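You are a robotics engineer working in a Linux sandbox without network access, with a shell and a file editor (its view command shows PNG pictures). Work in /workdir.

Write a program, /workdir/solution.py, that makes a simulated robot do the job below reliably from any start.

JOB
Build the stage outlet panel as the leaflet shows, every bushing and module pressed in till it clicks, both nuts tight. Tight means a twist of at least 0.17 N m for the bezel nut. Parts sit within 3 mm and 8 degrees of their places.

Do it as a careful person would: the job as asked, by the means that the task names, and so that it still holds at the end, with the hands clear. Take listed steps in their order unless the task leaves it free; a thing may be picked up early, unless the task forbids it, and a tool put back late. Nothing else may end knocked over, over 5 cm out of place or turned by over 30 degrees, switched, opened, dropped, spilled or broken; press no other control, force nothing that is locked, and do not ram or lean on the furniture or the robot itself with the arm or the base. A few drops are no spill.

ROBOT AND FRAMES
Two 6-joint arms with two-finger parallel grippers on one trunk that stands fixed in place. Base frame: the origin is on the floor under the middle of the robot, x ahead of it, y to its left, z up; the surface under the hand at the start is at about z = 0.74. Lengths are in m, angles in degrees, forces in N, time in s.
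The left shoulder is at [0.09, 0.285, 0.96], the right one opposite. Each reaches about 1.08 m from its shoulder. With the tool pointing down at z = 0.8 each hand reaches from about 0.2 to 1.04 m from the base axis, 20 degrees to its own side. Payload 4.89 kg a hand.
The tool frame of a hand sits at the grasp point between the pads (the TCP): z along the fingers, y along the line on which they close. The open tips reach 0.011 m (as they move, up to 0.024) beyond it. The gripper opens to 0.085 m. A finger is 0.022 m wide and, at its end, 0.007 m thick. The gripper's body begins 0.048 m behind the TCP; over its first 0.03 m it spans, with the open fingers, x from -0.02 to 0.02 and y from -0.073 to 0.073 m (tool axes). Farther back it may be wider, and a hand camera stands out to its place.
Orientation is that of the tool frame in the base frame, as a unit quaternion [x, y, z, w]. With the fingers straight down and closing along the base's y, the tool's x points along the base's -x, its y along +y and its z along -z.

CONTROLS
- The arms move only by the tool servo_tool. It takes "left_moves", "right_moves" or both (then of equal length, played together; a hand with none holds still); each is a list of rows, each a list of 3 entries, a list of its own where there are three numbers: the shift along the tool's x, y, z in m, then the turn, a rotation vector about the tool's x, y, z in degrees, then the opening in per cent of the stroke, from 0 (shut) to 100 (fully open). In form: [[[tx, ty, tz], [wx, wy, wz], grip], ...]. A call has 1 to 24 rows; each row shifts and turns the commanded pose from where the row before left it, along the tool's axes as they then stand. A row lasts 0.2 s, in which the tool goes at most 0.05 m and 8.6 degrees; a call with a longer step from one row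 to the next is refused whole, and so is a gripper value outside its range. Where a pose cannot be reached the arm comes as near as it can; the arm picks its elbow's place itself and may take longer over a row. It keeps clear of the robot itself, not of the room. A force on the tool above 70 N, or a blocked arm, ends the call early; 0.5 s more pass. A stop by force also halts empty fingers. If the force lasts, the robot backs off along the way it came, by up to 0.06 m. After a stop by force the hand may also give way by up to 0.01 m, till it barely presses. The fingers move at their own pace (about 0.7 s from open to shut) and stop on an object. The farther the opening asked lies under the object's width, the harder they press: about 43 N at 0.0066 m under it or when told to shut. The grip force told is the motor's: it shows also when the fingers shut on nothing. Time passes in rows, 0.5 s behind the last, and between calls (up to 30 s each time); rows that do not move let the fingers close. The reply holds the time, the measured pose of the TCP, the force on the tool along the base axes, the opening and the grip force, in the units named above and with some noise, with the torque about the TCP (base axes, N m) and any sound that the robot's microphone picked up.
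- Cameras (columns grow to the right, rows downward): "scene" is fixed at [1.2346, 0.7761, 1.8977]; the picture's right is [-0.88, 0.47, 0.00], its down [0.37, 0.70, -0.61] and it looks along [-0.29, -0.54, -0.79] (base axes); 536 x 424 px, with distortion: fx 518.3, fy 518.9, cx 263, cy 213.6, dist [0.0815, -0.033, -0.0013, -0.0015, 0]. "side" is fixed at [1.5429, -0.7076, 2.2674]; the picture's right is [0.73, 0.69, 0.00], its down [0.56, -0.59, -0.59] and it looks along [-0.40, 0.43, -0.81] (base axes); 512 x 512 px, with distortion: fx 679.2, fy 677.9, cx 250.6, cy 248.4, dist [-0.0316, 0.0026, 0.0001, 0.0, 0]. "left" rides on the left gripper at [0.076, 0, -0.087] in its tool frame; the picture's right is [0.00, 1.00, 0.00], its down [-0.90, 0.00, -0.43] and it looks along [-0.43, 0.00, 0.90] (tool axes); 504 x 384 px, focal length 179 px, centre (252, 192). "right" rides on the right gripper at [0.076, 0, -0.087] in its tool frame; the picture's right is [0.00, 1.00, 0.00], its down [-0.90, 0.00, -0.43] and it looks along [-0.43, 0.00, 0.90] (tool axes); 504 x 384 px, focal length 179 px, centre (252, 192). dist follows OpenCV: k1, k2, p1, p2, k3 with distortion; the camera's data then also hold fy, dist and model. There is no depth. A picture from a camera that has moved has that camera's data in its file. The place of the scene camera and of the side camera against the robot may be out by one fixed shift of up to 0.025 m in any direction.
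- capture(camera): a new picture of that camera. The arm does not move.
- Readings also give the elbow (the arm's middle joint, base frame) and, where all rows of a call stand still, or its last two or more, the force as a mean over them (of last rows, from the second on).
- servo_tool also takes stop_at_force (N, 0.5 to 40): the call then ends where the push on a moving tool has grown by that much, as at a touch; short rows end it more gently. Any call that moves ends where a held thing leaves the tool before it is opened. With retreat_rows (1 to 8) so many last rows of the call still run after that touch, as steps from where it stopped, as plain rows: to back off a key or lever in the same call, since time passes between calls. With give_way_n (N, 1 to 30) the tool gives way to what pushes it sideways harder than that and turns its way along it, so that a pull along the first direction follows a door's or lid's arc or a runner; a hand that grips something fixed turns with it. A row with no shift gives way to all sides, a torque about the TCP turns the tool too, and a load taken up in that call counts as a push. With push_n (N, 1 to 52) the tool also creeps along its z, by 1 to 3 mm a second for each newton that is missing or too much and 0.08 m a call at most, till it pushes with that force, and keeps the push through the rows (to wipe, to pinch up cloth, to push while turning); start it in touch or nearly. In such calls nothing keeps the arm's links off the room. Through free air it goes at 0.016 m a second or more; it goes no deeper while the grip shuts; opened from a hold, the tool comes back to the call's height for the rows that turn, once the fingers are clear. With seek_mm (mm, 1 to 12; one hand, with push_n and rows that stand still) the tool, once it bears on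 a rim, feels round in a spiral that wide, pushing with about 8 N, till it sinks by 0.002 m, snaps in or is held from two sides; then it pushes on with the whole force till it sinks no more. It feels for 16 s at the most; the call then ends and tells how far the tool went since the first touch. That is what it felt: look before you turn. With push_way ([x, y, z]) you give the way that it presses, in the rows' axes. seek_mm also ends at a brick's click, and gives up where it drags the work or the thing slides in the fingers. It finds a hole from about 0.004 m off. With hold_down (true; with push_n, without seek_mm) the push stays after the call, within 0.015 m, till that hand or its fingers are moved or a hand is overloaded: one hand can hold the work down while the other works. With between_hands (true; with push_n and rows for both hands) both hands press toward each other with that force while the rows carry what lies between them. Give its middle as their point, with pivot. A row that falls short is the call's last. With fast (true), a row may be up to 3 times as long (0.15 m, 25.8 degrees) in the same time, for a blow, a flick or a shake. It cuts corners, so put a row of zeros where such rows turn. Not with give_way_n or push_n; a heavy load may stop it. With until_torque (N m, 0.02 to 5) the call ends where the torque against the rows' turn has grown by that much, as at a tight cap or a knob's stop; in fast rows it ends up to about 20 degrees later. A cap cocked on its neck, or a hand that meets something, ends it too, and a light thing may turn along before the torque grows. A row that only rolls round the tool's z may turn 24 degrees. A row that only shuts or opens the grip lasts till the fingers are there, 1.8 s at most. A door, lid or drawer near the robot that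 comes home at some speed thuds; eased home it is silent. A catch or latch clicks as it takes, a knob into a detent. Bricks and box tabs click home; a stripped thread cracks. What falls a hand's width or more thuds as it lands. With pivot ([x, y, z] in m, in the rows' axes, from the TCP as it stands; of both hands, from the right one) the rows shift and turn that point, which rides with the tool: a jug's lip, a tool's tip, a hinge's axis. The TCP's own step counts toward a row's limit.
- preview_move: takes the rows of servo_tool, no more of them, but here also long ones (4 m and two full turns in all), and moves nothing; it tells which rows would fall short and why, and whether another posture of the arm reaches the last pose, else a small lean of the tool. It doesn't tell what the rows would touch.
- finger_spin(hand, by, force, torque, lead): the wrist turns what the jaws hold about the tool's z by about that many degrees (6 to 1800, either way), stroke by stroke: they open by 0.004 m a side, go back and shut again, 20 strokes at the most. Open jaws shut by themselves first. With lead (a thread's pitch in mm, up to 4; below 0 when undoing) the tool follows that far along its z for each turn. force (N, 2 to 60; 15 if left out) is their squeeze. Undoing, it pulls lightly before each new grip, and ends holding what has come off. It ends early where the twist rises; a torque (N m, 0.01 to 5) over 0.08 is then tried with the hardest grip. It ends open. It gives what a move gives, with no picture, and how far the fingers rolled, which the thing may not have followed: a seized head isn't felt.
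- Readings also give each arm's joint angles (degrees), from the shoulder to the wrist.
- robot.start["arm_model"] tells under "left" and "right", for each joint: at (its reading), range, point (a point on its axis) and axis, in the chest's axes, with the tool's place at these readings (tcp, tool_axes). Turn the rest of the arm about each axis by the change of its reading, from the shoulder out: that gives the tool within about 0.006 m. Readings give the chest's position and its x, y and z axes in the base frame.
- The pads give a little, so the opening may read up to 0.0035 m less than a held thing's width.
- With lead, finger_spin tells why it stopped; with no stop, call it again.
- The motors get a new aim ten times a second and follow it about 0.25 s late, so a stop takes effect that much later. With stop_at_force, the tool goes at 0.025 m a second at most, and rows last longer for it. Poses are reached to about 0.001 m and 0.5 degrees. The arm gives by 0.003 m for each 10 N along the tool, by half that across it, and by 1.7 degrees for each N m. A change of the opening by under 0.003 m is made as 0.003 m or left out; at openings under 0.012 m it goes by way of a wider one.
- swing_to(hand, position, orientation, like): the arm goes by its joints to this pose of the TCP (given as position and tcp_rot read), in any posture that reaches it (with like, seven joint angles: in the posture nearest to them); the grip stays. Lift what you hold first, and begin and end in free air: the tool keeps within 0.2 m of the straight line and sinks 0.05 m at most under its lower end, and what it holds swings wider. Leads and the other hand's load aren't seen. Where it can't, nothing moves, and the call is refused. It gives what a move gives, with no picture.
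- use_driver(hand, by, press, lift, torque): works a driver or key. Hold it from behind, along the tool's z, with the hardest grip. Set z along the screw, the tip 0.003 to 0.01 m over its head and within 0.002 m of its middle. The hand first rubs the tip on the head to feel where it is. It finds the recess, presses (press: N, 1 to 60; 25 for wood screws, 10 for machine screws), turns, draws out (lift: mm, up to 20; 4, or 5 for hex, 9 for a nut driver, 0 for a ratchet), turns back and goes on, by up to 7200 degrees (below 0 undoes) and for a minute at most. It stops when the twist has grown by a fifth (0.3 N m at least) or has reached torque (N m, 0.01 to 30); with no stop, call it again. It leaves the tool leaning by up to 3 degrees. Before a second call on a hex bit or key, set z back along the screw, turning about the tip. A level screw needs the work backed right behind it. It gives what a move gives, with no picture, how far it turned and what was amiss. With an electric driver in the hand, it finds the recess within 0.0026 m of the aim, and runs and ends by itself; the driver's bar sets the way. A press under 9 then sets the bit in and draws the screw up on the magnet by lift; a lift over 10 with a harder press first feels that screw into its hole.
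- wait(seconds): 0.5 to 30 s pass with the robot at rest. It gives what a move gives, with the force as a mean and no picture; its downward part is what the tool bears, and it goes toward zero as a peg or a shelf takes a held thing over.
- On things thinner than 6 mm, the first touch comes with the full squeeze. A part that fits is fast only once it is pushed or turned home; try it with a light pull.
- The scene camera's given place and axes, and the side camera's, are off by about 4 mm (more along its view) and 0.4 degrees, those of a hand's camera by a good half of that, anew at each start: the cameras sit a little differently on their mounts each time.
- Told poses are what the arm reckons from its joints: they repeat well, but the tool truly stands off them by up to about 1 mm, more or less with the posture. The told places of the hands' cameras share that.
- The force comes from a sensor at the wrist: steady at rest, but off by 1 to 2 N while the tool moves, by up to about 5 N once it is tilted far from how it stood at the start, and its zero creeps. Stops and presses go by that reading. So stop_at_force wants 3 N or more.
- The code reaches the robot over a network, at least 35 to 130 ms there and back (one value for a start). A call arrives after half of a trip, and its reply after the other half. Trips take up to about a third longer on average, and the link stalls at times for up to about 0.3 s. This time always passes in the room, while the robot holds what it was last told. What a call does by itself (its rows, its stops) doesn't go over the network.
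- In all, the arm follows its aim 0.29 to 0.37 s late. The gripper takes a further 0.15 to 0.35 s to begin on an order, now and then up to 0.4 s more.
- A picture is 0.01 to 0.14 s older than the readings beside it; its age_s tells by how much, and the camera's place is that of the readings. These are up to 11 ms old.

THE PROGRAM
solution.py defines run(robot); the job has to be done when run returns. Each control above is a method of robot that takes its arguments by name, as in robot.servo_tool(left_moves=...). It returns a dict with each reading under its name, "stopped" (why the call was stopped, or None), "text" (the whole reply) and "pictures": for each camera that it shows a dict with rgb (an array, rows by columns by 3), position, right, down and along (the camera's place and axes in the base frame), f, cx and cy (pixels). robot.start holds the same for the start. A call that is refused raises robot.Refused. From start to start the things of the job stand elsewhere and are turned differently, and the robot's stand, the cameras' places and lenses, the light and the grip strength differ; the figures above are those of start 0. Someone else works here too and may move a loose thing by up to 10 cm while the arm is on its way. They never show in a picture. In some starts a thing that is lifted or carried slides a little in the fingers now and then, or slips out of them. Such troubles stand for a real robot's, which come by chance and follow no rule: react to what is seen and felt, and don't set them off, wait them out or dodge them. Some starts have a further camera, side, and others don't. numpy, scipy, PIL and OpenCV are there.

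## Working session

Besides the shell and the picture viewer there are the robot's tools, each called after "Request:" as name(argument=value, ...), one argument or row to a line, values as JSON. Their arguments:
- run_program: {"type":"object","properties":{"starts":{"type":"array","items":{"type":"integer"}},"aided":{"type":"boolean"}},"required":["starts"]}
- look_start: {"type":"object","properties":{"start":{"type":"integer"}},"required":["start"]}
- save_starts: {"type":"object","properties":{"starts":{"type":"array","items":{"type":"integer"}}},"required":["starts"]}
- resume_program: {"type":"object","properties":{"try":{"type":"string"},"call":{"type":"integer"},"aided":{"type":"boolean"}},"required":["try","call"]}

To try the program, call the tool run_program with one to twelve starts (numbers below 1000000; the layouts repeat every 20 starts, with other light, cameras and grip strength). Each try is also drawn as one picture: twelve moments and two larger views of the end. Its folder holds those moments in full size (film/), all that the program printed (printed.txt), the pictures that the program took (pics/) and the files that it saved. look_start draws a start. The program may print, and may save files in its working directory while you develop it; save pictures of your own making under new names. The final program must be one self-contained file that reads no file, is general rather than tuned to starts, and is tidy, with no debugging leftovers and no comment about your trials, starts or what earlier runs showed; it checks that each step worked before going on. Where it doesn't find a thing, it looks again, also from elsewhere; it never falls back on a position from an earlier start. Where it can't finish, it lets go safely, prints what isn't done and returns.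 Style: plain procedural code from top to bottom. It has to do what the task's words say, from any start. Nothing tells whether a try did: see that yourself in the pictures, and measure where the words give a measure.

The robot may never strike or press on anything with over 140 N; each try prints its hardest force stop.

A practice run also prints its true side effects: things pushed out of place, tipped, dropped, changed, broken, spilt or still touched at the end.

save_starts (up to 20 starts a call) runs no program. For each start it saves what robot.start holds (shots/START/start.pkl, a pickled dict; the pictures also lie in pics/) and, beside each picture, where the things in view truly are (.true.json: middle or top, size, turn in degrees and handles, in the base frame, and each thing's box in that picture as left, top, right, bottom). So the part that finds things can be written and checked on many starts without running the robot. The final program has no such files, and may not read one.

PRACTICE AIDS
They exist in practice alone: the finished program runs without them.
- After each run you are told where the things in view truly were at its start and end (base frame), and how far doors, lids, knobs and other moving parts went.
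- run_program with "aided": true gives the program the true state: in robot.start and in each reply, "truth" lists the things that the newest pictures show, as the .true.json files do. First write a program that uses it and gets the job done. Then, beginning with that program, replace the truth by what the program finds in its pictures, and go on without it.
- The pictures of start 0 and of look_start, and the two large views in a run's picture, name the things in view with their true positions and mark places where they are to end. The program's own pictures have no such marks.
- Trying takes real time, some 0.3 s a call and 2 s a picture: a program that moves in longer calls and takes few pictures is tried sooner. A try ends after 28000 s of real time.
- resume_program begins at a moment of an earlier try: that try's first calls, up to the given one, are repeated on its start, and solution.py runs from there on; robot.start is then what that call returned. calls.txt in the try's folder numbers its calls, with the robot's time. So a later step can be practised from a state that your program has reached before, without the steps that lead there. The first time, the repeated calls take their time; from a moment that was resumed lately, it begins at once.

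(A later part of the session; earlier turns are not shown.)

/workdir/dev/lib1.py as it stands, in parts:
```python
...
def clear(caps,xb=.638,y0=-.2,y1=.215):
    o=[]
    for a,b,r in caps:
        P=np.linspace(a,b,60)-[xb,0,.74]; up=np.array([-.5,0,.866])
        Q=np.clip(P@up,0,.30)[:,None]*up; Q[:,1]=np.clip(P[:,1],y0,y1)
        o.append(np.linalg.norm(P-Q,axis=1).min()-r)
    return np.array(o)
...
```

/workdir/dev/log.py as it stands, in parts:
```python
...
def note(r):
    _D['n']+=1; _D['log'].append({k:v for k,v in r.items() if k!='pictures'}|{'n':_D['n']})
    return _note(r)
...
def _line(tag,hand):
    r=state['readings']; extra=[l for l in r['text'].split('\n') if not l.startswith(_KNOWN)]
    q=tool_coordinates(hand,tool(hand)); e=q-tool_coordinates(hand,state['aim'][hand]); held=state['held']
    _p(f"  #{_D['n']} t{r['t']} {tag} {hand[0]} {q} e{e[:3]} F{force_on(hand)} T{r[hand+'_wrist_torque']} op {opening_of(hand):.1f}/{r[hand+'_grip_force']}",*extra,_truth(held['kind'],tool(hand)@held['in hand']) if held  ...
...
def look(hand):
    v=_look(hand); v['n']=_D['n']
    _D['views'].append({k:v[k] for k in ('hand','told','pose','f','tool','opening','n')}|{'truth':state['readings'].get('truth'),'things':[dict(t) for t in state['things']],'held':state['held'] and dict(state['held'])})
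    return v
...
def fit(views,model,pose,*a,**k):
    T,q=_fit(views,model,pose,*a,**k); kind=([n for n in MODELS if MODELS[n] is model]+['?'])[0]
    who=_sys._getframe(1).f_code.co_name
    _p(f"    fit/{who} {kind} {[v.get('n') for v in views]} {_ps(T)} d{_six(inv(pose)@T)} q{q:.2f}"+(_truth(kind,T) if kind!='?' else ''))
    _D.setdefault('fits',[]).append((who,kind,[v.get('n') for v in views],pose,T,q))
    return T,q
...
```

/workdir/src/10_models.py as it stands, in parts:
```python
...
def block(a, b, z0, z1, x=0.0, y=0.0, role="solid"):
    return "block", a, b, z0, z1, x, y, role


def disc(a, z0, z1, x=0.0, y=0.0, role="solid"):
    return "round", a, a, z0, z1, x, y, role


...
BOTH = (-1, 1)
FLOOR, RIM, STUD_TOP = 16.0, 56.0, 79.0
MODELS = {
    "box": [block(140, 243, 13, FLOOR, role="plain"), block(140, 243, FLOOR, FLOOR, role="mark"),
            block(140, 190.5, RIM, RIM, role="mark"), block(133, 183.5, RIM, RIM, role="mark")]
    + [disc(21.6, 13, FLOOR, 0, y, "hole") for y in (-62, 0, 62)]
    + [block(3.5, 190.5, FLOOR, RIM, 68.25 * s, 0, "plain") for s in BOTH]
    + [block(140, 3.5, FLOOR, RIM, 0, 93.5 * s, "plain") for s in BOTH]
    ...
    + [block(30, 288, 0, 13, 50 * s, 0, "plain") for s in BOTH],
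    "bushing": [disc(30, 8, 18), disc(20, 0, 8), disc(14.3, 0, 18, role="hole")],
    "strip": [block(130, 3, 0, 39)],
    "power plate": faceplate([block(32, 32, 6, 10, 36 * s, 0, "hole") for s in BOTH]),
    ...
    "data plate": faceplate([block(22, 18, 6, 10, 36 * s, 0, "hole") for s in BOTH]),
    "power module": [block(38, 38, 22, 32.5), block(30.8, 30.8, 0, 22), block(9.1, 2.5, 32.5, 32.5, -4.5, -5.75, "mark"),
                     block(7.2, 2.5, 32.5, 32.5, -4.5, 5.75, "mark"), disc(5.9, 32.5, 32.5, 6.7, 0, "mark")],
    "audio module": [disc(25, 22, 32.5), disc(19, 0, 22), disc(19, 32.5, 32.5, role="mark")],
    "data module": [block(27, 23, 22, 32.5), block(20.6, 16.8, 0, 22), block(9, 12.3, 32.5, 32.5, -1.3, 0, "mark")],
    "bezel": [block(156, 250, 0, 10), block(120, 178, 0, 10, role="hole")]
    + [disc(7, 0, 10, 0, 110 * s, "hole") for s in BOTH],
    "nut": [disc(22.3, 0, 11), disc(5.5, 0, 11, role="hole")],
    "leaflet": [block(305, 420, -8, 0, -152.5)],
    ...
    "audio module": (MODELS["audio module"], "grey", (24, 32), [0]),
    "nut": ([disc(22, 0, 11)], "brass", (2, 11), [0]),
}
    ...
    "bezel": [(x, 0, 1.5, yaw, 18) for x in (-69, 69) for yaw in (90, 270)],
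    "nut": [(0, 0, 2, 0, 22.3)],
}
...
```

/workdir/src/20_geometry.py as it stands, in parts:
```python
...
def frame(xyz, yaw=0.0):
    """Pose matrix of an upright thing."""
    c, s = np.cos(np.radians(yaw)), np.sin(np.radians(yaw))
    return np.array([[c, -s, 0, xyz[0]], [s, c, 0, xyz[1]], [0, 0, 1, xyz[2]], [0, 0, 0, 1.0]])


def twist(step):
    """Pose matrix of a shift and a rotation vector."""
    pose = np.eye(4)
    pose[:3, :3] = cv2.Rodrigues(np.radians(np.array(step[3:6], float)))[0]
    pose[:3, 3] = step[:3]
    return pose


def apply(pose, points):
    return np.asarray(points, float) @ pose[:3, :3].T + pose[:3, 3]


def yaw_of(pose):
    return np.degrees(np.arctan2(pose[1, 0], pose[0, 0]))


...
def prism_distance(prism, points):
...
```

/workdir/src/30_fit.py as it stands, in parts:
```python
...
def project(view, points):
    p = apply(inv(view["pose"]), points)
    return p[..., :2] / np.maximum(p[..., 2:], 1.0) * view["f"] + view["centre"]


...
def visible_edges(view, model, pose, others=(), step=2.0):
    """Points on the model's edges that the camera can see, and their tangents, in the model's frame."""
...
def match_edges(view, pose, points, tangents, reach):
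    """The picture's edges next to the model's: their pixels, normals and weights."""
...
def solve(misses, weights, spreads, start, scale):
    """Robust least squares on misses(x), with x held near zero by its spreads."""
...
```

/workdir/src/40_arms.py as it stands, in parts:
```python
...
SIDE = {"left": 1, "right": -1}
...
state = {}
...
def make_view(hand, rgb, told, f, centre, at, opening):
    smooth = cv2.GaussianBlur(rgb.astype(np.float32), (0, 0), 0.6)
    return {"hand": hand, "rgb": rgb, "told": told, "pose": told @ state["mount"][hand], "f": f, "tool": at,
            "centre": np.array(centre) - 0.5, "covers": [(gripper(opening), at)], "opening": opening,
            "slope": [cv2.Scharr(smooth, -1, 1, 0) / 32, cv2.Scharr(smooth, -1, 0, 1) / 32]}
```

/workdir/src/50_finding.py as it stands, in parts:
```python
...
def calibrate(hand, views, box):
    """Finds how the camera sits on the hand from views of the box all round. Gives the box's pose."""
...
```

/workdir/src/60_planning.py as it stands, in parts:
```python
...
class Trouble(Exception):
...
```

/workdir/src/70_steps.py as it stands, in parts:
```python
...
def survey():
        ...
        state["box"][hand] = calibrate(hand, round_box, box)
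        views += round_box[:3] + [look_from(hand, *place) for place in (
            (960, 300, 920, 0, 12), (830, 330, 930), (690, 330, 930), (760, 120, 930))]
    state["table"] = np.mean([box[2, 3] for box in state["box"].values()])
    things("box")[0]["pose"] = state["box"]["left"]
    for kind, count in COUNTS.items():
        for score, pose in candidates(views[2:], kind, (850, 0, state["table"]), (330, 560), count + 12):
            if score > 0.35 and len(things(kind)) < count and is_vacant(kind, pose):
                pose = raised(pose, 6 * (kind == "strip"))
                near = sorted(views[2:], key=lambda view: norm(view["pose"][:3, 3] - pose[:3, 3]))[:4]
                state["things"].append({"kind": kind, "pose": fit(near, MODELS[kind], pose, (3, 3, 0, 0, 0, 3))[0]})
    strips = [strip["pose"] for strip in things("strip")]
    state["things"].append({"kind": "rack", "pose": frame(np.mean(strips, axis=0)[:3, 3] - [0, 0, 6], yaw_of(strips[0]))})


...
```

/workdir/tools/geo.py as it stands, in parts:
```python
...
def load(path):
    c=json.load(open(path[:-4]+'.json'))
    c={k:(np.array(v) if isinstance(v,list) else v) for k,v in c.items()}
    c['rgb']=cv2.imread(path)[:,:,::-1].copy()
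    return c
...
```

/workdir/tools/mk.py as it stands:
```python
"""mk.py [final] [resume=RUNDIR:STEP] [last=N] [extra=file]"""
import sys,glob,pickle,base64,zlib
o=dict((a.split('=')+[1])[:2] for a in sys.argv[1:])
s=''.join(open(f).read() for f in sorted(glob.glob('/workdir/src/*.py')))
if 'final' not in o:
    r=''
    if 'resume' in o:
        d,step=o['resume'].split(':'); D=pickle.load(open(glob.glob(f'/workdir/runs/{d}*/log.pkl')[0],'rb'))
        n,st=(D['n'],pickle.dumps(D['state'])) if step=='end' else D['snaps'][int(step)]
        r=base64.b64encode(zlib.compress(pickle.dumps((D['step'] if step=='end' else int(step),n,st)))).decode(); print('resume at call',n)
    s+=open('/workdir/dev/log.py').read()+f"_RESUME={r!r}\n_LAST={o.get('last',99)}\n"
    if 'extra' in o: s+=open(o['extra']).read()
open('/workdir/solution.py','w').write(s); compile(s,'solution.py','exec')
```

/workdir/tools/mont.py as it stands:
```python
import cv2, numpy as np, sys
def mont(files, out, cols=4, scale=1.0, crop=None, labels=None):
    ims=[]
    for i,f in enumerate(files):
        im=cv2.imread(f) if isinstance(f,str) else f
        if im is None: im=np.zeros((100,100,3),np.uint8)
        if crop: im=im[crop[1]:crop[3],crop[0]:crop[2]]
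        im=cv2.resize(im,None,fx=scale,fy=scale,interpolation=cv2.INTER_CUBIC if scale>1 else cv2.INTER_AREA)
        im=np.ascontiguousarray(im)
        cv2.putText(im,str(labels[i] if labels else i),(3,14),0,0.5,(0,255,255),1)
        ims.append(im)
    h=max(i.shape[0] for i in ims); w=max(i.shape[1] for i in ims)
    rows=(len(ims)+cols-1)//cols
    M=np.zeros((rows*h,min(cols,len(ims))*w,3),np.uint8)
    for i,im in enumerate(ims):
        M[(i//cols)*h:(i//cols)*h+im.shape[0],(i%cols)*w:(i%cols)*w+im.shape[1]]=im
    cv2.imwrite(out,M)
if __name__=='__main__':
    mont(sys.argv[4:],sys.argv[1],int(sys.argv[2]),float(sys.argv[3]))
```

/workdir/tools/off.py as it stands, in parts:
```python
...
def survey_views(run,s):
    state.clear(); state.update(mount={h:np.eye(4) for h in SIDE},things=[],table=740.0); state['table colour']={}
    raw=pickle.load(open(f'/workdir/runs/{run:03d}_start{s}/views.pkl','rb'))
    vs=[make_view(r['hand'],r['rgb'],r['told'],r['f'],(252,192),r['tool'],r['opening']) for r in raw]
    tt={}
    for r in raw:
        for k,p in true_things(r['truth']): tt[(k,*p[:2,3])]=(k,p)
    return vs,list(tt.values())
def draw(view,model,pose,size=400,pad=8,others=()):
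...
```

View /workdir/runs/009_start0/film.png

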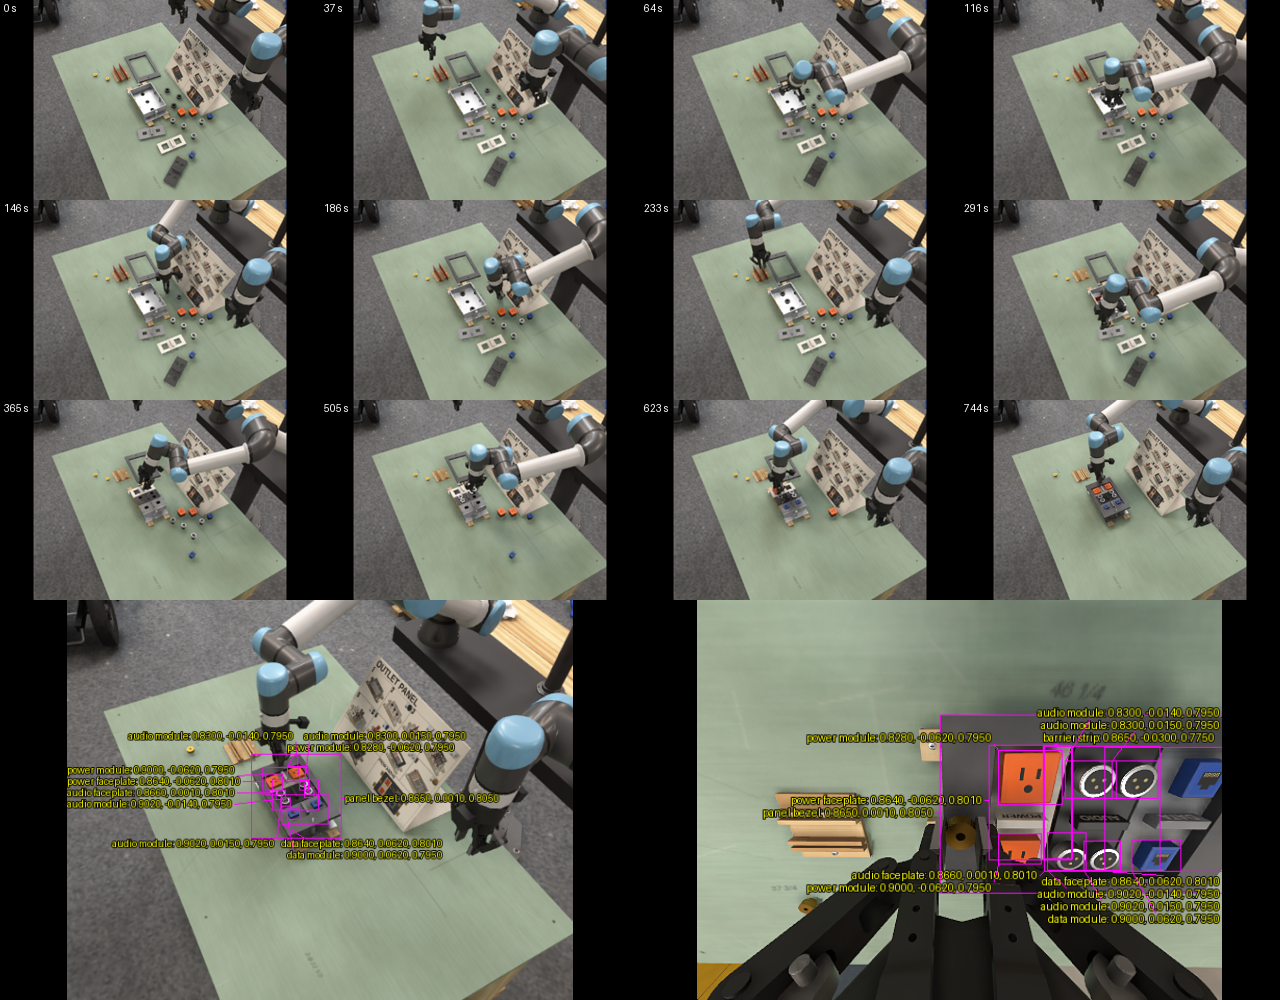

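```bash
cd /workdir && cat > tools/st.sh <<'EOF'
#!/bin/bash
# st.sh RUN STEP [width]
awk -v s="$2" '/^=== step/{p=($3==s)} p' /workdir/runs/$1*/log.txt | sed -E 's/ +/ /g; s/\[ /[/g; s/ \]/]/g; s/TRUE-est/TE/' | cut -c1-${3:-230}
EOF
chmod +x tools/st.sh; tools/st.sh 009 4; tools/st.sh 009 17; tools/st.sh 009 18
```

```text
=== step 4 strip at call 118 real 159s
PLAN strip at [894.5 -274.7 745.2] y-90.0 t0.0 cost 3.5 right last True (0.2s) w3 pitch 15 [894.5 -277.4 793.6 90. 0. 15.] [862.4 30. 804.4 -0.1 15. -0.]
 #119 t216.0 travel l [700.4 450.2 1060.1 0.1 0.1 0.] e[0.4 0.2 0.1] F[0.6 0.2 0.] T[-0.03, 0.08, -0.01] op 33.6/0.0 
 #120 t221.0 travel r [894.5 -225.3 890.3 89.8 0.1 14.9] e[-0.1 -0.7 -0.5] F[-0.8 0.4 0.7] T[-0.07, -0.1, -0.04] op 14.0/0.0 
 fit/locate strip [121] [894.8 -275. 745.2] y89.9 t0.2 d[-0.3 -0.2 0. -0.2 0. -0.1] q0.94 TE [0.3 -0. 0.3] yaw 90.0 tilt 0
 #122 t223.2 travel r [894.4 -278.2 816.1 89.8 0.1 14.9] e[-0.2 -0.5 -0.5] F[-0.4 1.6 0.3] T[-0.21, -0.05, -0.01] op 14.0/0.0 
 fit/locate strip [123] [894.5 -274.2 745.2] y89.9 t0.1 d[0.8 0.3 -0. 0.3 0. 0.1] q0.99 TE [0.4 -0.8 0.3] yaw 90.0 tilt 0
 fit/locate strip [121, 123] [894.5 -274.3 745.2] y89.9 t0.1 d[-0.1 -0. 0. -0. -0. -0.] q0.96 TE [0.4 -0.7 0.3] yaw 90.0 tilt 0
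 #124 t225.2 pick r [895. -277.1 792.8 89.8 0. 15.] e[0.4 -0.1 -0.8] F[-0.3 0.6 0.7] T[-0.1, -0.04, -0.01] op 14.0/0.0 
 #125 t226.7 pick r [895. -277.1 792.8 89.8 0. 15.] e[0.4 -0.1 -0.8] F[-0.5 0.9 0.9] T[-0.14, -0.06, -0.01] op 2.8/37.3 
 #126 t228.1 pick r [894.9 -277. 813.3 89.8 0. 15.] e[0. 0. 0.] F[-0.5 0.9 -0.7] T[-0.07, -0.06, -0.03] op 0.0/34.7 stopped in row 4 (right hand): the held thing left the tool; the commanded pose is now the measured one TE [0.1 -1
PLAN strip at [894.5 -274.3 745.2] y89.9 t0.1 cost 3.5 right last True (0.2s) w3 pitch 15 [894.6 -277. 793.6 89.9 -0.1 15.] [862.4 30. 804.4 -0.1 15. -0.]
 #128 t230.8 travel r [895.3 -224.3 890.6 89.8 0. 15.] e[0.5 -0.1 -0.2] F[-0.4 0.3 0.7] T[-0.05, -0.06, -0.01] op 14.0/0.0 
 fit/locate strip [129] [895. -275. 745.2] y89.7 t0.4 d[-0.8 -0.5 -0. -0.4 0. -0.2] q0.93 TE [0.1 -1. 0.3] yaw 90.0 tilt 0
 #130 t233.1 travel r [894.1 -277.4 816.5 89.9 0.4 14.7] e[-0.6 0.3 -0.1] F[0.2 0.8 -0.1] T[-0.1, 0.02, 0.0] op 14.0/0.0 
 fit/locate strip [131] [895.2 -274.8 745.2] y89.7 t0.1 d[0.2 -0.2 -0. 0.3 0. 0.] q0.91 TE [-0.2 -1.2 0.3] yaw 90.0 tilt 0
 fit/locate strip [129, 131] [895.2 -275.1 745.2] y89.7 t0.3 d[-0.2 -0. -0. -0.2 0. 0.] q0.86 TE [-0.1 -0.9 0.3] yaw 90.0 tilt 0
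 #132 t235.1 pick r [894.6 -278.1 793.7 89.9 0.4 14.7] e[-0.4 -0.3 0.2] F[-0.9 0.5 0.7] T[-0.09, -0.13, -0.03] op 14.0/0.0 
 #133 t236.6 pick r [894.6 -278.2 793.8 90. 0.7 15.2] e[-0.4 -0.4 0.3] F[-0.4 1.5 1.] T[-0.25, -0.07, -0.01] op 2.8/37.6 
 #134 t238.1 pick r [894.6 -278. 813.6 90. 0.6 15.2] e[-0.4 -0.2 0.1] F[0. 1. -0.3] T[-0.12, 0.0, -0.01] op 2.8/37.4 TE [-0. -1.1 0.5] yaw 90.0 tilt 1
 fit/check_hold strip [135] [894.9 -274.6 765.] y89.7 t0.6 d[0.3 0.1 -0. -0.4 0.1 -0.] q0.94 TE [0.3 -1.5 0.5] yaw 90.0 tilt 1
 #136 t243.3 travel r [861.4 31.4 864.9 0.1 15.4 0.] e[0.1 0. -0.3] F[-0.5 0.1 1.2] T[-0.03, 0.0, -0.01] op 2.8/37.3 TE [0. -0.6 1.2] yaw 0.0 tilt 0
 fit/check_hold strip [137] [865. 31.5 816.3] y-0.0 t0.2 d[0. -0. -0. -0. -0.1 0.] q0.94 TE [0.1 -0.5 1.2] yaw 0.0 tilt 0
 fit/insert box [137] [864.8 0.1 738.5] y-0.1 t0.0 d[0.1 -0.5 -0.1 0. 0. 0.1] q0.78
 #138 t245.3 travel r [861.6 31.5 838.3 0.1 15.4 0.] e[0.2 0.6 0.2] F[-0.1 -0.1 0.2] T[0.0, 0.02, 0.0] op 2.8/37.5 TE [-0.1 -0.6 0.8] yaw 0.0 tilt 0
 fit/check_hold strip [139] [865.2 31.5 789.7] y-0.0 t0.2 d[0.1 -0.1 -0. 0.1 -0.1 -0.] q0.88 TE [-0.2 -0.5 0.8] yaw 0.0 tilt 0
 fit/insert box [137, 139] [864.9 0.1 738.6] y-0.1 t0.0 d[0.1 0. 0.1 0. 0. 0.] q0.71
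 #140 t246.9 carry_to r [861.8 31.3 837.3 0.1 14.9 0.2] e[0.3 0.2 0.] F[-0.2 -0.4 0.9] T[0.05, 0.03, 0.0] op 2.8/37.8 TE [-0.1 -0.4 0.9] yaw 0.0 tilt 0
 #141 t248.8 carry_to r [861.7 31.3 831.2 0.1 14.9 0.2] e[0.2 0.2 -0.1] F[0.6 -0.3 0.] T[0.03, 0.11, -0.01] op 2.8/37.8 TE [-0. -0.4 1.] yaw 0.0 tilt 0
 #142 t251.7 carry_to r [861.8 31. 803.9 0.1 15.3 0.] e[0.3 -0.1 1.6] F[-1.5 -0.4 5.3] T[0.02, 0.16, 0.0] op 2.8/37.3 TE [-0.3 0. 0.2] yaw 0.0 tilt 0
 #143 t253.6 release r [861.7 31. 803.9 0.1 15.3 -0.1] e[0.2 -0.1 1.6] F[-0.2 -0.4 0.7] T[0.05, 0.04, 0.01] op 12.7/0.0 TE [-0.2 0.1 0.2] yaw 0.0 tilt 0
 #144 t255.2 release r [861.5 31. 827.1 0.1 15.3 -0.1] e[0. -0.1 -0.2] F[0.6 0.7 0.1] T[-0.1, 0.11, -0.04] op 12.7/0.1 
 fit/locate strip [145] [865.8 31.1 754.6] y0.0 t0.2 d[0.5 0.1 0. -0.2 0. 0.1] q1.00 TE [-0.8 -0.1 0.9] yaw 0.0 tilt 0
=== step 17 bezel at call 410 real 566s
PLAN bezel at [761.7 -283.1 739.2] y-4.6 t0.0 cost 3.0 right last True (0.2s) w18 pitch 0 [692.9 -277.6 765.1 85.4 0. 0.] [795.6 -0.6 825.8 90.2 0. 0.]
 #411 t669.2 travel r [768.2 -207.5 959.6 85.7 0.2 -0.2] e[0.4 -0.1 0.4] F[0.8 -0.2 -0.3] T[0.02, 0.13, -0.02] op 26.0/0.0 
 fit/locate bezel [412] [762.1 -283.5 739.3] y-4.6 t0.0 d[0.5 -0.4 0.1 0. 0. -0.] q0.86 TE [-0.1 0.5 0.7] yaw -5.0 tilt 0
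 #413 t671.9 travel r [693.3 -278.2 779.8 85.3 0.2 -0.] e[-0.1 -0.2 0.1] F[1.2 0.3 -0.1] T[-0.05, 0.19, 0.01] op 26.0/0.1 
 fit/locate bezel [414] [761.8 -283.1 739.5] y-4.5 t0.0 d[-0.4 0.4 0.2 0. 0. 0.1] q0.80 TE [0.2 0.1 0.5] yaw -5.0 tilt 0
 fit/locate bezel [412, 414] [761.9 -283.5 739.4] y-4.6 t0.0 d[0.2 -0.3 -0.1 0. 0. -0.1] q0.82 TE [0.1 0.5 0.6] yaw -5.0 tilt 0
 #415 t673.7 pick r [692.6 -277.7 766.2 85.2 0.2 -0.] e[-0.5 0.2 0.9] F[0.9 0.5 0.2] T[-0.07, 0.16, 0.01] op 26.0/0.0 
 #416 t675.2 pick r [692.6 -277.9 765.4 85.3 0.2 -0.] e[-0.5 0. 0.1] F[0.6 0.2 0.6] T[-0.02, 0.08, 0.05] op 18.1/32.8 
 #417 t676.7 pick r [693.1 -278.5 785.5 85.2 -0.2 0.] e[-0. -0.6 0.2] F[-0.1 0.3 -2.2] T[-0.04, 0.14, -0.01] op 18.1/33.4 TE [0.2 0.1 0.9] yaw -5.0 tilt 0
 fit/check_hold bezel [418] [761.9 -283.9 759.2] y-4.8 t0.3 d[0.1 0.2 0.1 -0.3 -0.2 -0.1] q0.78 TE [0.1 -0.1 0.8] yaw -5.0 tilt 0
 #419 t681.4 travel r [794.6 0.2 873. 89.8 0.1 0.4] e[-1.1 -0. -0.8] F[0.8 -0.4 -2.2] T[0.05, 0.26, -0.01] op 18.1/32.8 TE [0.3 -0.5 1.] yaw 0.0 tilt 0
 fit/check_hold bezel [420] [863.5 0.5 847.] y-0.3 t0.4 d[-0.2 -0. 0.1 0. -0.3 -0.1] q0.78 TE [0.5 0.5 1.] yaw 0.0 tilt 0
 fit/insert box [420] [864.7 0.6 738.6] y-0.1 t0.0 d[0. 0. 0. 0. 0. 0.] q0.00
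 #421 t683.5 travel r [795.7 0. 847.2 90.2 -0.3 0.3] e[-0.3 -0.1 0.2] F[0.7 0.4 -1.9] T[-0.06, 0.25, 0.0] op 18.1/32.8 TE [0.6 -0.7 0.3] yaw 0.0 tilt 1
 fit/check_hold bezel [422] [864.3 0.3 820.7] y0.1 t0.6 d[-0.2 -0.4 -0. 0.1 0.6 0.1] q0.75 TE [0.7 -0.3 0.3] yaw 0.0 tilt 1
 fit/insert box [420, 422] [864.7 0.6 738.6] y-0.1 t0.0 d[0. 0. 0. 0. 0. 0.] q0.00
 #423 t684.9 carry_to r [796.1 0.8 845.3 90.2 -0.1 0.1] e[0.2 0.1 -0.1] F[0.8 -0.5 -1.4] T[0.08, 0.27, 0.01] op 18.1/32.7 TE [0.2 0. 0.9] yaw 0.0 tilt 0
 #424 t686.6 carry_to r [795.8 0.7 839. 89.7 0.1 -0.1] e[-0.1 0. -0.4] F[1.1 0.5 -1.6] T[-0.07, 0.31, 0.01] op 18.1/33.7 TE [0.4 -0.2 1.] yaw 0.0 tilt 0
 #425 t688.6 carry_to r [796.1 0.9 825.1 89.7 0.2 -0.1] e[0.2 0.2 1.7] F[0.7 -0.2 2.3] T[0.09, 0.12, 0.05] op 18.1/32.8 TE [0.1 0.6 0.7] yaw 0.0 tilt 0
 #426 t690.5 release r [795.8 0.8 825.3 89.6 0.1 -0.1] e[-0.1 0.1 1.9] F[0.6 -0.7 0.7] T[0.09, 0.1, 0.0] op 22.4/0.0 TE [0.4 0.8 0.7] yaw 0.0 tilt 0
 #427 t692.3 release r [795.4 1. 847.8 89.6 0.1 -0.1] e[-0.5 0.3 -0.6] F[0.7 0.2 0.1] T[-0.03, 0.14, -0.01] op 22.4/0.2 
 fit/locate bezel [428] [865. 0.7 799.1] y-0.4 t0.0 d[0. 0.2 0.5 0. 0. -0.] q0.95 TE [0. 0.3 0.9] yaw 0.0 tilt 0
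=== step 18 nut at call 428 real 591s
PLAN nut at [1002.8 -276.3 739.2] y0.0 t0.0 cost 3.3 right last False (4.5s) w22.3 pitch 22 [998.5 -277.4 767.8 15. 21.3 5.7] [800.9 -281.6 767.8 29.9 19.1 11.]
 #429 t702.2 travel r [1040.5 -266.2 857.2 15.2 21.3 5.9] e[0.4 0.1 -0.3] F[0.4 -0.3 0.8] T[0.04, 0.13, 0.01] op 30.4/0.0 
 fit/locate nut [430] [1002.5 -275.7 739.2] y15.0 t0.0 d[-0.1 0.6 0. 0. 0. 0.] q0.96
 #431 t704.2 travel r [998.1 -276.9 783.2 15.2 21.3 5.9] e[-0.2 -0. 0.4] F[1.1 -0.8 0.8] T[0.1, 0.21, 0.04] op 30.4/0.1 
 fit/locate nut [432] [1005.4 -275.2 739.3] y15.0 t0.0 d[2.9 -0.3 0.1 0. 0. 0.] q0.87
 fit/locate nut [430, 432] [1002.6 -275.8 739.4] y15.0 t0.0 d[-2.8 0.2 0.1 0. 0. 0.] q0.64
 #433 t705.9 pick r [999.1 -276.2 768.4 14.7 21.2 5.7] e[0.8 0.8 0.4] F[0.6 0.1 0.4] T[-0.02, 0.12, -0.01] op 30.4/0.0 
 #434 t708.0 pick r [999.1 -276.2 768.4 14.7 21.2 5.7] e[0.8 0.8 0.4] F[0.3 0.1 0.7] T[-0.02, 0.08, -0.02] op 21.1/42.0 
 #435 t709.4 pick r [999.1 -276.3 788.4 14.7 21.2 5.7] e[0.8 0.7 0.4] F[0.9 -0.8 -0.6] T[0.11, 0.12, 0.04] op 21.1/41.9 
 fit/check_hold nut [436] [1004.9 -274.7 759.6] y15.0 t0.4 d[2.6 0.1 0.2 0. 0.4 0.] q0.77
 #437 t712.6 travel r [799.9 -282.6 783. 29.6 19.2 11.2] e[0.6 -0. 0.] F[0.6 -0.3 0.] T[0.02, 0.12, 0.03] op 21.1/42.4 
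 fit/check_hold nut [438] [805.7 -278.9 754.2] y29.9 t0.2 d[0.6 0.2 0. 0. -0. -0.] q1.00
 #439 t714.4 carry_to r [799.3 -283.1 768.2 29.7 19.7 10.9] e[0.4 -0.1 0.7] F[0.4 -0.7 1.5] T[0.04, 0.07, 0.04] op 21.1/41.6 
 #440 t715.9 release r [799.2 -283.4 767.3 29.8 19.6 11.1] e[0.3 -0.4 -0.2] F[0.3 -0.7 0.5] T[0.09, 0.08, 0.04] op 26.5/0.1 
 #441 t717.6 release r [798.8 -283. 792.4 29.8 19.6 11.1] e[-0.1 0. -0.1] F[0.2 -0.7 -0.2] T[0.1, 0.02, 0.03] op 26.5/0.1 
PLAN nut at [804.7 -279.4 739.2] y29.9 t0.0 cost 0.1 right last True (0.0s) w22.3 pitch 0 [804.7 -279.4 765.4 29.9 0. 0.] [864.5 -109.4 834.8 -0.1 0. 0.]
 #442 t720.5 travel r [870.7 -241.7 805.1 29.7 0.1 0.1] e[0.1 -0.1 -0.1] F[0.7 0.6 -0.3] T[-0.1, 0.1, -0.01] op 30.4/0.0 
 fit/locate nut [443] [801.3 -281.8 739.3] y29.9 t0.0 d[-4.2 -0.3 0.1 0. 0. -0.] q1.00
 #444 t723.9 travel r [844.6 -279. 940. -0. 10. -0.1] e[-0.1 0.4 0.] F[0.5 -0.7 -0.3] T[0.1, 0.08, 0.0] op 84.8/0.1 
 fit/search nut [445] [801.7 -282.1 739.2] y-0.0 t0.0 d[-1. -0.7 0. 0. 0. -0.] q0.91
PLAN nut at [801.7 -282.1 739.2] y-0.0 t0.0 cost 0.1 right last True (0.0s) w22.3 pitch 0 [801.7 -282.1 765.4 -0. 0. 0.] [864.5 -109.4 834.8 -0.1 0. 0.]
 #446 t727.5 travel r [877.9 -281.7 805.6 -0. 0.1 0.1] e[0.2 0.4 0.4] F[1. 0.4 0.3] T[-0.04, 0.16, 0.0] op 30.8/0.1 
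 fit/locate nut [447] [801.2 -281.7 739.3] y-0.0 t0.0 d[-0.5 0.4 0.1 0. 0. 0.] q1.00
 #448 t729.5 travel r [801.2 -282. 780.7 -0. 0.1 0.1] e[-0. -0.3 0.2] F[0.4 0.5 0.] T[-0.07, 0.1, 0.0] op 30.8/0.1 
 fit/locate nut [449] [803.5 -281.7 739.3] y-0.0 t0.0 d[2.2 -0. 0. 0. 0. 0.] q0.88
 fit/locate nut [447, 449] [801.6 -281.7 739.6] y-0.0 t0.0 d[-1.9 -0. 0.3 0. 0. 0.] q0.61
 #450 t731.1 pick r [801.7 -281.9 765.9 0. -0.2 -0.3] e[0.1 -0.2 0.] F[0.1 -0.5 -0.3] T[0.06, 0.03, 0.0] op 30.8/0.1 
 #451 t733.6 pick r [801.6 -281.9 766. -0. -0.1 -0.3] e[0. -0.2 0.1] F[-0.1 -0.5 -0.5] T[0.06, 0.03, -0.01] op 21.1/41.9 
 #452 t735.1 pick r [801.4 -281.7 786.2 -0. -0.1 -0.3] e[-0.2 0. 0.3] F[0.9 0.4 -0.6] T[-0.04, 0.15, -0.01] op 21.1/42.2 
 fit/check_hold nut [453] [803.2 -281.8 759.9] y-0.0 t0.1 d[1.8 0.1 0.1 -0. 0.1 -0.] q0.95
 #454 t738.5 travel r [862.7 -109.8 873.8 -0. -0.1 -0.3] e[0. -0.5 -0.1] F[0.9 0.3 -0.9] T[-0.04, 0.14, -0.01] op 21.1/42.3 
 fit/check_hold nut [455] [864.7 -109.7 847.5] y-0.0 t0.1 d[0.2 0.2 -0. -0. -0.1 0.] q0.93
 fit/insert box [455] [863.7 0.4 738.6] y-0.1 t0.0 d[-1. -0.2 -0. 0. 0. 0.1] q0.74
 #456 t740.7 travel r [862. -109.5 846.7 0. -0.1 -0.3] e[0.4 0.2 -0.2] F[0.9 -0.2 -0.3] T[0.03, 0.16, 0.01] op 21.1/42.5 
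 fit/check_hold nut [457] [864. -109.4 820.4] y0.0 t0.1 d[0. 0.1 0. -0. -0.1 -0.] q0.95
 fit/insert box [455, 457] [863.6 0.3 738.6] y-0.0 t0.0 d[-0.1 -0.1 -0. 0. 0. 0.1] q0.62
 #458 t742.2 carry_to r [861.8 -109.4 845.6 0. -0.2 -0.3] e[0.2 0.5 -0.3] F[0.1 -0.5 -0.3] T[0.08, 0.03, 0.0] op 21.1/42.9 
 #459 t743.9 carry_to r [861.5 -110.3 844.3 0. 0. -0.3] e[-0.1 -0.4 4.4] F[-0.9 -0.5 7.1] T[0.02, 0.18, 0.0] op 21.1/42.3 
Traceback (most recent call last):
 File "solution.py", line 1046, in run
 else: _run(robot)
 ~~~~^^^^^^^
 File "solution.py", line 965, in run
 build()
 ~~~~~^^
 File "solution.py", line 984, in build
 mount("nut", box, frame((0, y, RIM + 14)))
 ~~~~~^^^^^^^^^^^^^^^^^^^^^^^^^^^^^^^^^^^^^
 File "solution.py", line 1037, in mount
 return _mount(kind,*a,**k)
 File "solution.py", line 948, in mount
 elif insert(hand, thing, base, inv(base["pose"]) @ end):
 ~~~~~~^^^^^^^^^^^^^^^^^^^^^^^^^^^^^^^^^^^^^^^^^^^^
 File "solution.py", line 918, in insert
 raise Trouble("nut")
<run_path>.Trouble: nut

END real 639s
```

```bash
cd /workdir && cat >> tools/off.py <<'EOF'
_LOGS={}
def LOG(run):
    if run not in _LOGS:
        d=glob.glob(f'/workdir/runs/{run}*/log.pkl'); d=[x for x in d if x.split('/')[-2]==run] or d; D=pickle.load(open(d[0],'rb')); D['dir']=d[0][:-8]; _LOGS[run]=D
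    D=_LOGS[run]; state.clear(); state.update(pickle.loads(pickle.dumps(D['state']))); return D
def VIEW(run,n):
    D=LOG(run); r=[v for v in D['views'] if v['n']==n][0]
    k=[v['n'] for v in D['views']].index(n)
    fs=[f for f in sorted(glob.glob(D['dir']+'/pics/*.png'),key=lambda f:int(f.split('/')[-1].split('_')[0]))][-len(D['views']):]
    v=make_view(r['hand'],cv2.imread(fs[k])[:,:,::-1].copy(),r['told'],r['f'],(252,192),r['tool'],r['opening'])
    v['n']=n; v['things']=r['things']; v['truth']=r['truth']; v['held']=r['held']; v['file']=fs[k]; state['things']=[dict(t) for t in r['things']]
    return v
def crop(view,point,half=40,size=400,gain=1.0):
    c=project(view,np.array([point]))[0]; k=size/(2*half)
    im=cv2.warpAffine(view['rgb'][:,:,::-1],np.array([[k,0,size/2-k*c[0]],[0,k,size/2-k*c[1]]]),(size,size),flags=cv2.INTER_CUBIC)
    return np.clip(im*gain,0,255).astype('u1')
EOF
cat > /tmp/a.py <<'EOF'
exec(open('/workdir/tools/off.py').read())
D=LOG('009'); ims=[]
for who,kind,ns,T0,T,q in D['fits']:
    if kind=='nut' and ns in([430],[432],[447],[449],[457]):
        v=VIEW('009',ns[0]); ims+=[draw(v,MODELS[kind],T,300),crop(v,apply(T,[0,0,5]),25,300)]
mont(ims[0::2]+ims[1::2],'v/a.png',5)
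EOF
python3 /tmp/a.py
```

```text
(no output)
```

View /workdir/v/a.png

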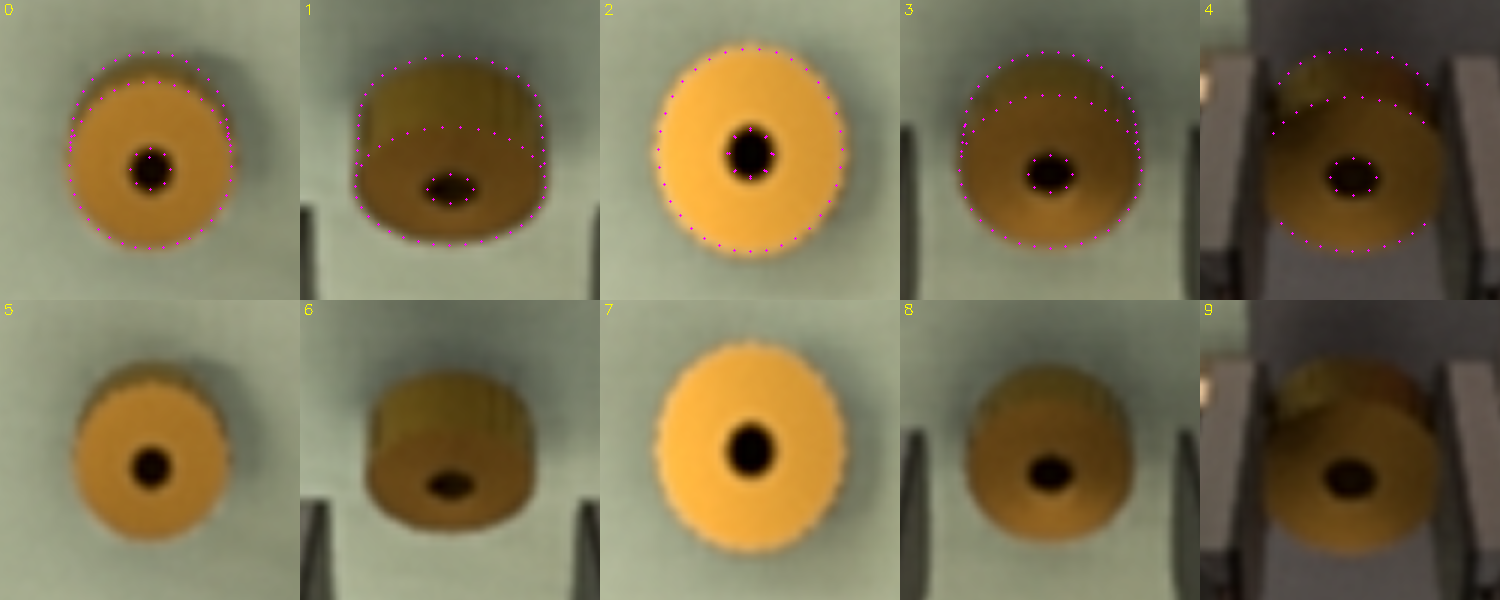

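```bash
cd /workdir && cat >> tools/off.py <<'EOF'
def shape_fit(make,p0,items,iters=6,cal=False,sp=(5,5,0.01,0,0,5),prior=0.3):
    """items: [views,T]"""
    p=np.array(p0,float); items=[[v,T] for v,T in items]
    for it in range(iters):
        A=[];B=[];Q=[]
        for item in items:
            if cal:
                state['mount'][item[0][0]['hand']]=np.eye(4); MODELS['box']=make(p)
                if it in (0,2,4): item[1]=calibrate(item[0][0]['hand'],item[0],item[1])
            else: item[1],q=fit(item[0],make(p),item[1],sp,reaches=(4,3,2) if it==0 else (2,)); Q.append(q)
        for vs,T in items:
            JJ=[];PP=[];bb=[]
            for v in vs:
                pts,tan=visible_edges(v,make(p),T)
                if len(pts)<8: continue
                found,nor,w=match_edges(v,T,pts,tan,3 if it<3 and not cal else 2)
                res=lambda v,T,P:((project(v,apply(T,P))-found)*nor).sum(1)
                base=res(v,T,pts); m0=make(p)
                def edge_d(pr):
                    side=abs(prism_distance(pr[:3]+(-999,999)+pr[5:],pts))
                    return np.where(side<1e-6,abs(prism_distance(pr,pts)),9+side)+9*(pr[7]=='plain')
                own=np.argmin([edge_d(pr) for pr in m0],0); J=[]
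                for i in range(len(p)):
                    m1=make(p+0.01*np.eye(len(p))[i]); P=pts.copy()
                    for j,(a,b) in enumerate(zip(m0,m1)):
                        s=own==j
                        P[s,0]=(P[s,0]-a[5])*b[1]/a[1]+b[5];P[s,1]=(P[s,1]-a[6])*b[2]/a[2]+b[6]
                        P[s,2]=(P[s,2]-a[3])*((b[4]-b[3])/(a[4]-a[3]) if a[4]>a[3] else 1)+b[3]
                    J.append((res(v,T,P)-base)/0.01)
                Jp=[(res(v,T@twist(0.01*np.eye(6)[i]),pts)-base)/0.01 for i in ((0,1,2,5) if cal else [i for i in range(6) if sp[i]>0.1])]
                if cal: Jp+=[(res({**v,'pose':v['pose']@twist(0.01*np.eye(6)[i])},T,pts)-base)/0.01 for i in range(6)]
                ww=np.sqrt(w/(1+(base/(1.0 if it<3 else 0.6))**2))[:,None]
                JJ.append(np.array(J).T*ww);PP.append(np.array(Jp).T*ww);bb.append(base*ww[:,0])
            J=np.vstack(JJ);Jp=np.vstack(PP);b=np.concatenate(bb); pi=np.linalg.pinv(Jp,1e-4)
            A.append(J-Jp@(pi@J));B.append(b-Jp@(pi@b))
        A=np.vstack(A);B=np.concatenate(B)
        p-=np.linalg.solve(A.T@A+np.eye(len(p))*prior,A.T@B)
    print(p,'q',np.round(Q,2)); return p,items
EOF
cat > /tmp/a.py <<'EOF'
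exec(open('/workdir/tools/off.py').read())
D=LOG('009')
for t in D['log'][-1]['truth']: print(t['name'],t['foot_top_z'],end='; ')
items=[]
for s in (2,9,14,17,5,11):
    vs,tt=survey_views(8,s)
    items+=[[vs[5:11],frame((865,0,740))],[vs[14:20],frame((865,0,740))]]
def make(p):
    bx,by,ox,oy,ix,iy,rim,hd,hp,rx,rw,rh,ry,rg,rt,sy,st,sd=p
    return ([block(bx,by,13,FLOOR,role="plain"),block(bx,by,FLOOR,FLOOR,role="mark"),block(ox,oy,rim,rim,role="mark"),block(ix,iy,rim,rim,role="mark")]
    +[disc(hd,13,FLOOR,0,y,"hole") for y in(-hp,0,hp)]
    +[block((ox-ix)/2,oy,FLOOR,rim,(ox+ix)/4*s,0,"plain") for s in BOTH]+[block(ox,(oy-iy)/2,FLOOR,rim,0,(oy+iy)/4*s,"plain") for s in BOTH]
    +[block(rw,rt,FLOOR,rh,rx*s,ry*t+rg*u) for s in BOTH for t in BOTH for u in BOTH]
    +[disc(13,FLOOR,59,0,sy*s,"plain") for s in BOTH]+[disc(sd,59,st,0,sy*s) for s in BOTH])
p,items=shape_fit(make,[140,243,140.01,190.5,133,183.5,56,21.6,62,63.7,5.5,48,31,3.75,3,110,79,6],items,5,True)
print(np.array([T[:3,3] for v,T in items]).T)
EOF
time python3 /tmp/a.py
```

```text
barrier strip [0.756, 0.795]; barrier strip [0.756, 0.795]; power faceplate [0.79, 0.813]; audio faceplate [0.79, 0.813]; data faceplate [0.79, 0.813]; panel bezel [0.8, 0.81]; cable bushing [0.748, 0.766]; cable bushing [0.748, 0.766]; cable bushing [0.748, 0.766]; power module [0.778, 0.811]; power module [0.778, 0.811]; audio module [0.778, 0.811]; audio module [0.778, 0.811]; audio module [0.778, 0.811]; audio module [0.778, 0.811]; data module [0.778, 0.811]; [140.24 250.13 139.96 190.14 132.41 182.36  55.66  21.51  62.18  63.15   5.72  47.54  31.03   3.65   3.03 110.1   78.07   5.54] q []
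[[865.05 865.35 864.42 865.56 865.24 865.35 865.03 864.98 865.15 864.94 863.9  865.14]
 [  0.32   0.51  -1.2   -0.85  -0.04  -0.29  -0.05   0.39  -0.41  -0.29  -0.3    0.29]
 [739.84 740.28 740.23 739.85 740.59 739.57 740.02 740.19 739.74 739.49 738.39 740.52]]
real	2m14.768s
user	4m25.978s
sys	0m1.031s
```

```bash
cd /workdir && python3 - <<'EOF'
s=open('src/10_models.py').read()
a=s.index('    "box": [block'); b=s.index('    "bushing": [disc')
s=s[:a]+'''    "box": [block(140, 250, 13, FLOOR, role="plain"), block(140, 250, FLOOR, FLOOR, role="mark"),
            block(140, 190, RIM, RIM, role="mark"), block(132.2, 182.2, RIM, RIM, role="mark")]
    + [disc(21.5, 13, FLOOR, 0, y, "hole") for y in (-62, 0, 62)]
    + [block(4, 190, FLOOR, RIM, 68 * s, 0, "plain") for s in BOTH]
    + [block(140, 4, FLOOR, RIM, 0, 93 * s, "plain") for s in BOTH]
    + [block(6, 3, FLOOR, 48, 63 * s, 31 * t + 3.65 * u) for s in BOTH for t in BOTH for u in BOTH]
    + [disc(13, FLOOR, 59, 0, 110 * s, "plain") for s in BOTH] + [disc(5.7, 59, STUD_TOP, 0, 110 * s) for s in BOTH]
    + [block(30, 288, 0, 13, 50 * s, 0, "plain") for s in BOTH],
'''+s[b:]
s=s.replace('56.0, 79.0','56.0, 78.5')
open('src/10_models.py','w').write(s)
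s=open('tools/off.py').read()
s="import os; os.environ['OMP_NUM_THREADS']=os.environ['OPENBLAS_NUM_THREADS']='1'\n"+s
open('tools/off.py','w').write(s)
EOF
cat > tools/dims.py <<'EOF'
exec(open('/workdir/tools/off.py').read())
def pairs(runs,kind,recal=False):
    out=[]
    for run in runs:
        D=LOG(run)
        if recal and 'recal' not in D:
            D['recal']=1
            for h in SIDE:
                ns=[v['n'] for v in D['views'] if v['hand']==h][1:7]; vs=[VIEW(run,n) for n in ns]
                B=calibrate(h,vs,D['state']['box'][h]); D['state']['box'][h]=B; D['state']['mount'][h]=state['mount'][h]; print(h,B[:3,3])
        for who,k,ns,T0,T,q in D['fits']:
            if k==kind and who=='locate' and len(ns)==2:
                vs=[VIEW(run,n) for n in ns]; T=frame((*T[:2,3],D['state']['box'][vs[0]['hand']][2,3]+6*(kind=='strip')),yaw_of(T)); out.append([vs,T])
    return out
def plate(p,holes): return [block(p[0],p[1],p[2],p[3]),block(p[4],p[5],p[3],p[6])]+[block(3,54,0,6,x,0,'plain') for x in(-64,64)]+holes
M={'nut':(lambda p:[disc(p[0],p[1],p[2]),disc(p[3],p[1],p[2],role='hole')],[22,2.5,14,5.5]),
'bushing':(lambda p:[disc(p[0],p[1],p[2]),disc(p[3],0,p[1]),disc(p[4],0,p[2],role='hole')],[30,8,18,20,14.3]),
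'strip':(lambda p:[block(p[0],p[1],0,p[2])],[130,3,39]),
'power plate':(lambda p:plate(p,[block(p[7],p[8],p[2],p[3],p[9]*s,0,'hole') for s in BOTH]),[140,60,6,10,7.5,40,23,32,32,36]),
'data plate':(lambda p:plate(p,[block(p[7],p[8],p[2],p[3],p[9]*s,0,'hole') for s in BOTH]),[140,60,6,10,7.5,40,23,22,18,36]),
'audio plate':(lambda p:plate(p,[disc(p[7],p[2],p[3],p[9]*s,p[8]*t,'hole') for s in BOTH for t in BOTH]),[140,60,6,10,7.5,40,23,20,14.5,36]),
'power module':(lambda p:[block(p[0],p[1],p[2],p[3]),block(p[4],p[5],0,p[2]),block(p[6],2.5,p[3],p[3],p[7],-p[8],'mark'),block(p[9],2.5,p[3],p[3],p[7],p[8],'mark'),disc(p[10],p[3],p[3],p[11],0,'mark')],[38,38,22,32.5,30.8,30.8,9.1,-4.5,5.75,7.2,5.9,6.7]),
'data module':(lambda p:[block(p[0],p[1],p[2],p[3]),block(p[4],p[5],0,p[2]),block(p[6],p[7],p[3],p[3],p[8],0,'mark')],[27,23,22,32.5,20.6,16.8,9,12.3,-1.3]),
'audio module':(lambda p:[disc(p[0],p[1],p[2]),disc(p[3],0,p[1]),disc(p[4],p[5],p[5],role='mark')],[25,22,32.5,19,19,32.5]),
'bezel':(lambda p:[block(p[0],p[1],0,p[2]),block(p[3],p[4],0,p[2],role='hole')]+[disc(p[5],0,p[2],0,p[6]*s,'hole') for s in BOTH],[156,250,10,120,178,7,110])}
if __name__=='__main__':
    ims=[]
    for k,(make,p0) in M.items():
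        it=pairs(sys.argv[1:],k,True); print(k,len(it),end=' '); p,it=shape_fit(make,p0,it)
        ims+=[draw(v,make(p),it[0][1],380) for v in it[0][0]]
    mont(ims,'v/a.png',5)
EOF
time python3 tools/dims.py 009
```

```text
left [865.    -1.14 740.26]
right [864.65   0.27 739.17]
nut 2 [22.3   5.03 14.05  5.68] q [0.92 0.97]
bushing 3 [29.74  8.47 18.12 20.   14.33] q [0.88 0.9  0.86]
strip 3 [128.73   2.98  40.11] q [0.98 0.87 1.  ]
power plate 1 [140.15  59.82   9.66   9.75   7.74  39.62  22.4   31.92  31.7   36.06] q [0.97]
data plate 1 [139.38  59.27  10.25  10.36   7.29  39.46  23.12  22.1   17.98  35.89] q [0.99]
audio plate 1 [139.18  59.3    7.21  10.82   6.97  39.41  23.72  20.32  14.33  35.84] q [0.9]
power module 2 [37.34 37.35 22.9  32.85 27.56 30.96  8.81 -3.99  5.76  7.03  5.35  7.16] q [0.94 1.  ]
data module 2 [26.63 22.53 22.31 32.72 21.03 16.47  8.8  12.36 -1.34] q [0.92 0.93]
audio module 4 [24.2  21.55 32.48 17.22 18.57 33.54] q [0.85 0.86 0.89 0.96]
bezel 1 [157.08 250.2    9.38 120.8  178.64   7.6  110.07] q [0.86]
real	0m10.877s
user	0m10.336s
sys	0m0.563s
```

```bash
cd /workdir && python3 - <<'EOF'
s=open('src/10_models.py').read()
s=s.replace('[disc(22.3, 0, 11), disc(5.5, 0, 11, role="hole")]','[disc(22.2, 5, 14), disc(12, 0, 5, role="plain"), disc(5.7, 0, 14, role="hole")]')
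s=s.replace('([disc(22, 0, 11)], "brass", (2, 11)','([disc(22, 5, 14)], "brass", (6, 14)').replace('"nut": [(0, 0, 2, 0, 22.3)]','"nut": [(0, 0, 3, 0, 22)]')
s=s.replace('block(130, 3, 0, 39)','block(129.5, 3, 0, 39.5)')
s=s.replace('[disc(25, 22, 32.5), disc(19, 0, 22), disc(19, 32.5, 32.5, role="mark")]','[disc(24.5, 22, 32.5), disc(18.3, 0, 22), disc(18.7, 33, 33, role="mark")]')
s=s.replace('block(38, 38, 22, 32.5)','block(37.6, 37.6, 22, 32.5)').replace('block(27, 23, 22, 32.5)','block(26.7, 22.7, 22, 32.5)').replace('-4.5,','-4.2,').replace('disc(5.9, 32.5, 32.5, 6.7','disc(5.6, 32.5, 32.5, 7')
s=s.replace('block(156, 250, 0, 10), block(120, 178, 0, 10','block(156.5, 250, 0, 10), block(120.4, 178.3, 0, 10').replace('disc(7, 0, 10','disc(7.4, 0, 10')
open('src/10_models.py','w').write(s)
s=open('src/70_steps.py').read()
s=s.replace('''        raise Trouble("nut")
''','''        return screw(hand)
''').replace('6 * (kind','5.5 * (kind')
open('src/70_steps.py','w').write(s)
EOF
cat > dev/x1.py <<'EOF'
def screw(hand):
    look(hand)
    for by in (180,360,720,1440,1800):
        r=note(state['robot'].finger_spin(hand=hand,by=by,force=20,torque=0.25,lead=1.0)); _line('spin',hand); look(hand)
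    raise Trouble('x')
EOF
python3 tools/mk.py resume=009:18 extra=dev/x1.py
```

```text
resume at call 428
```

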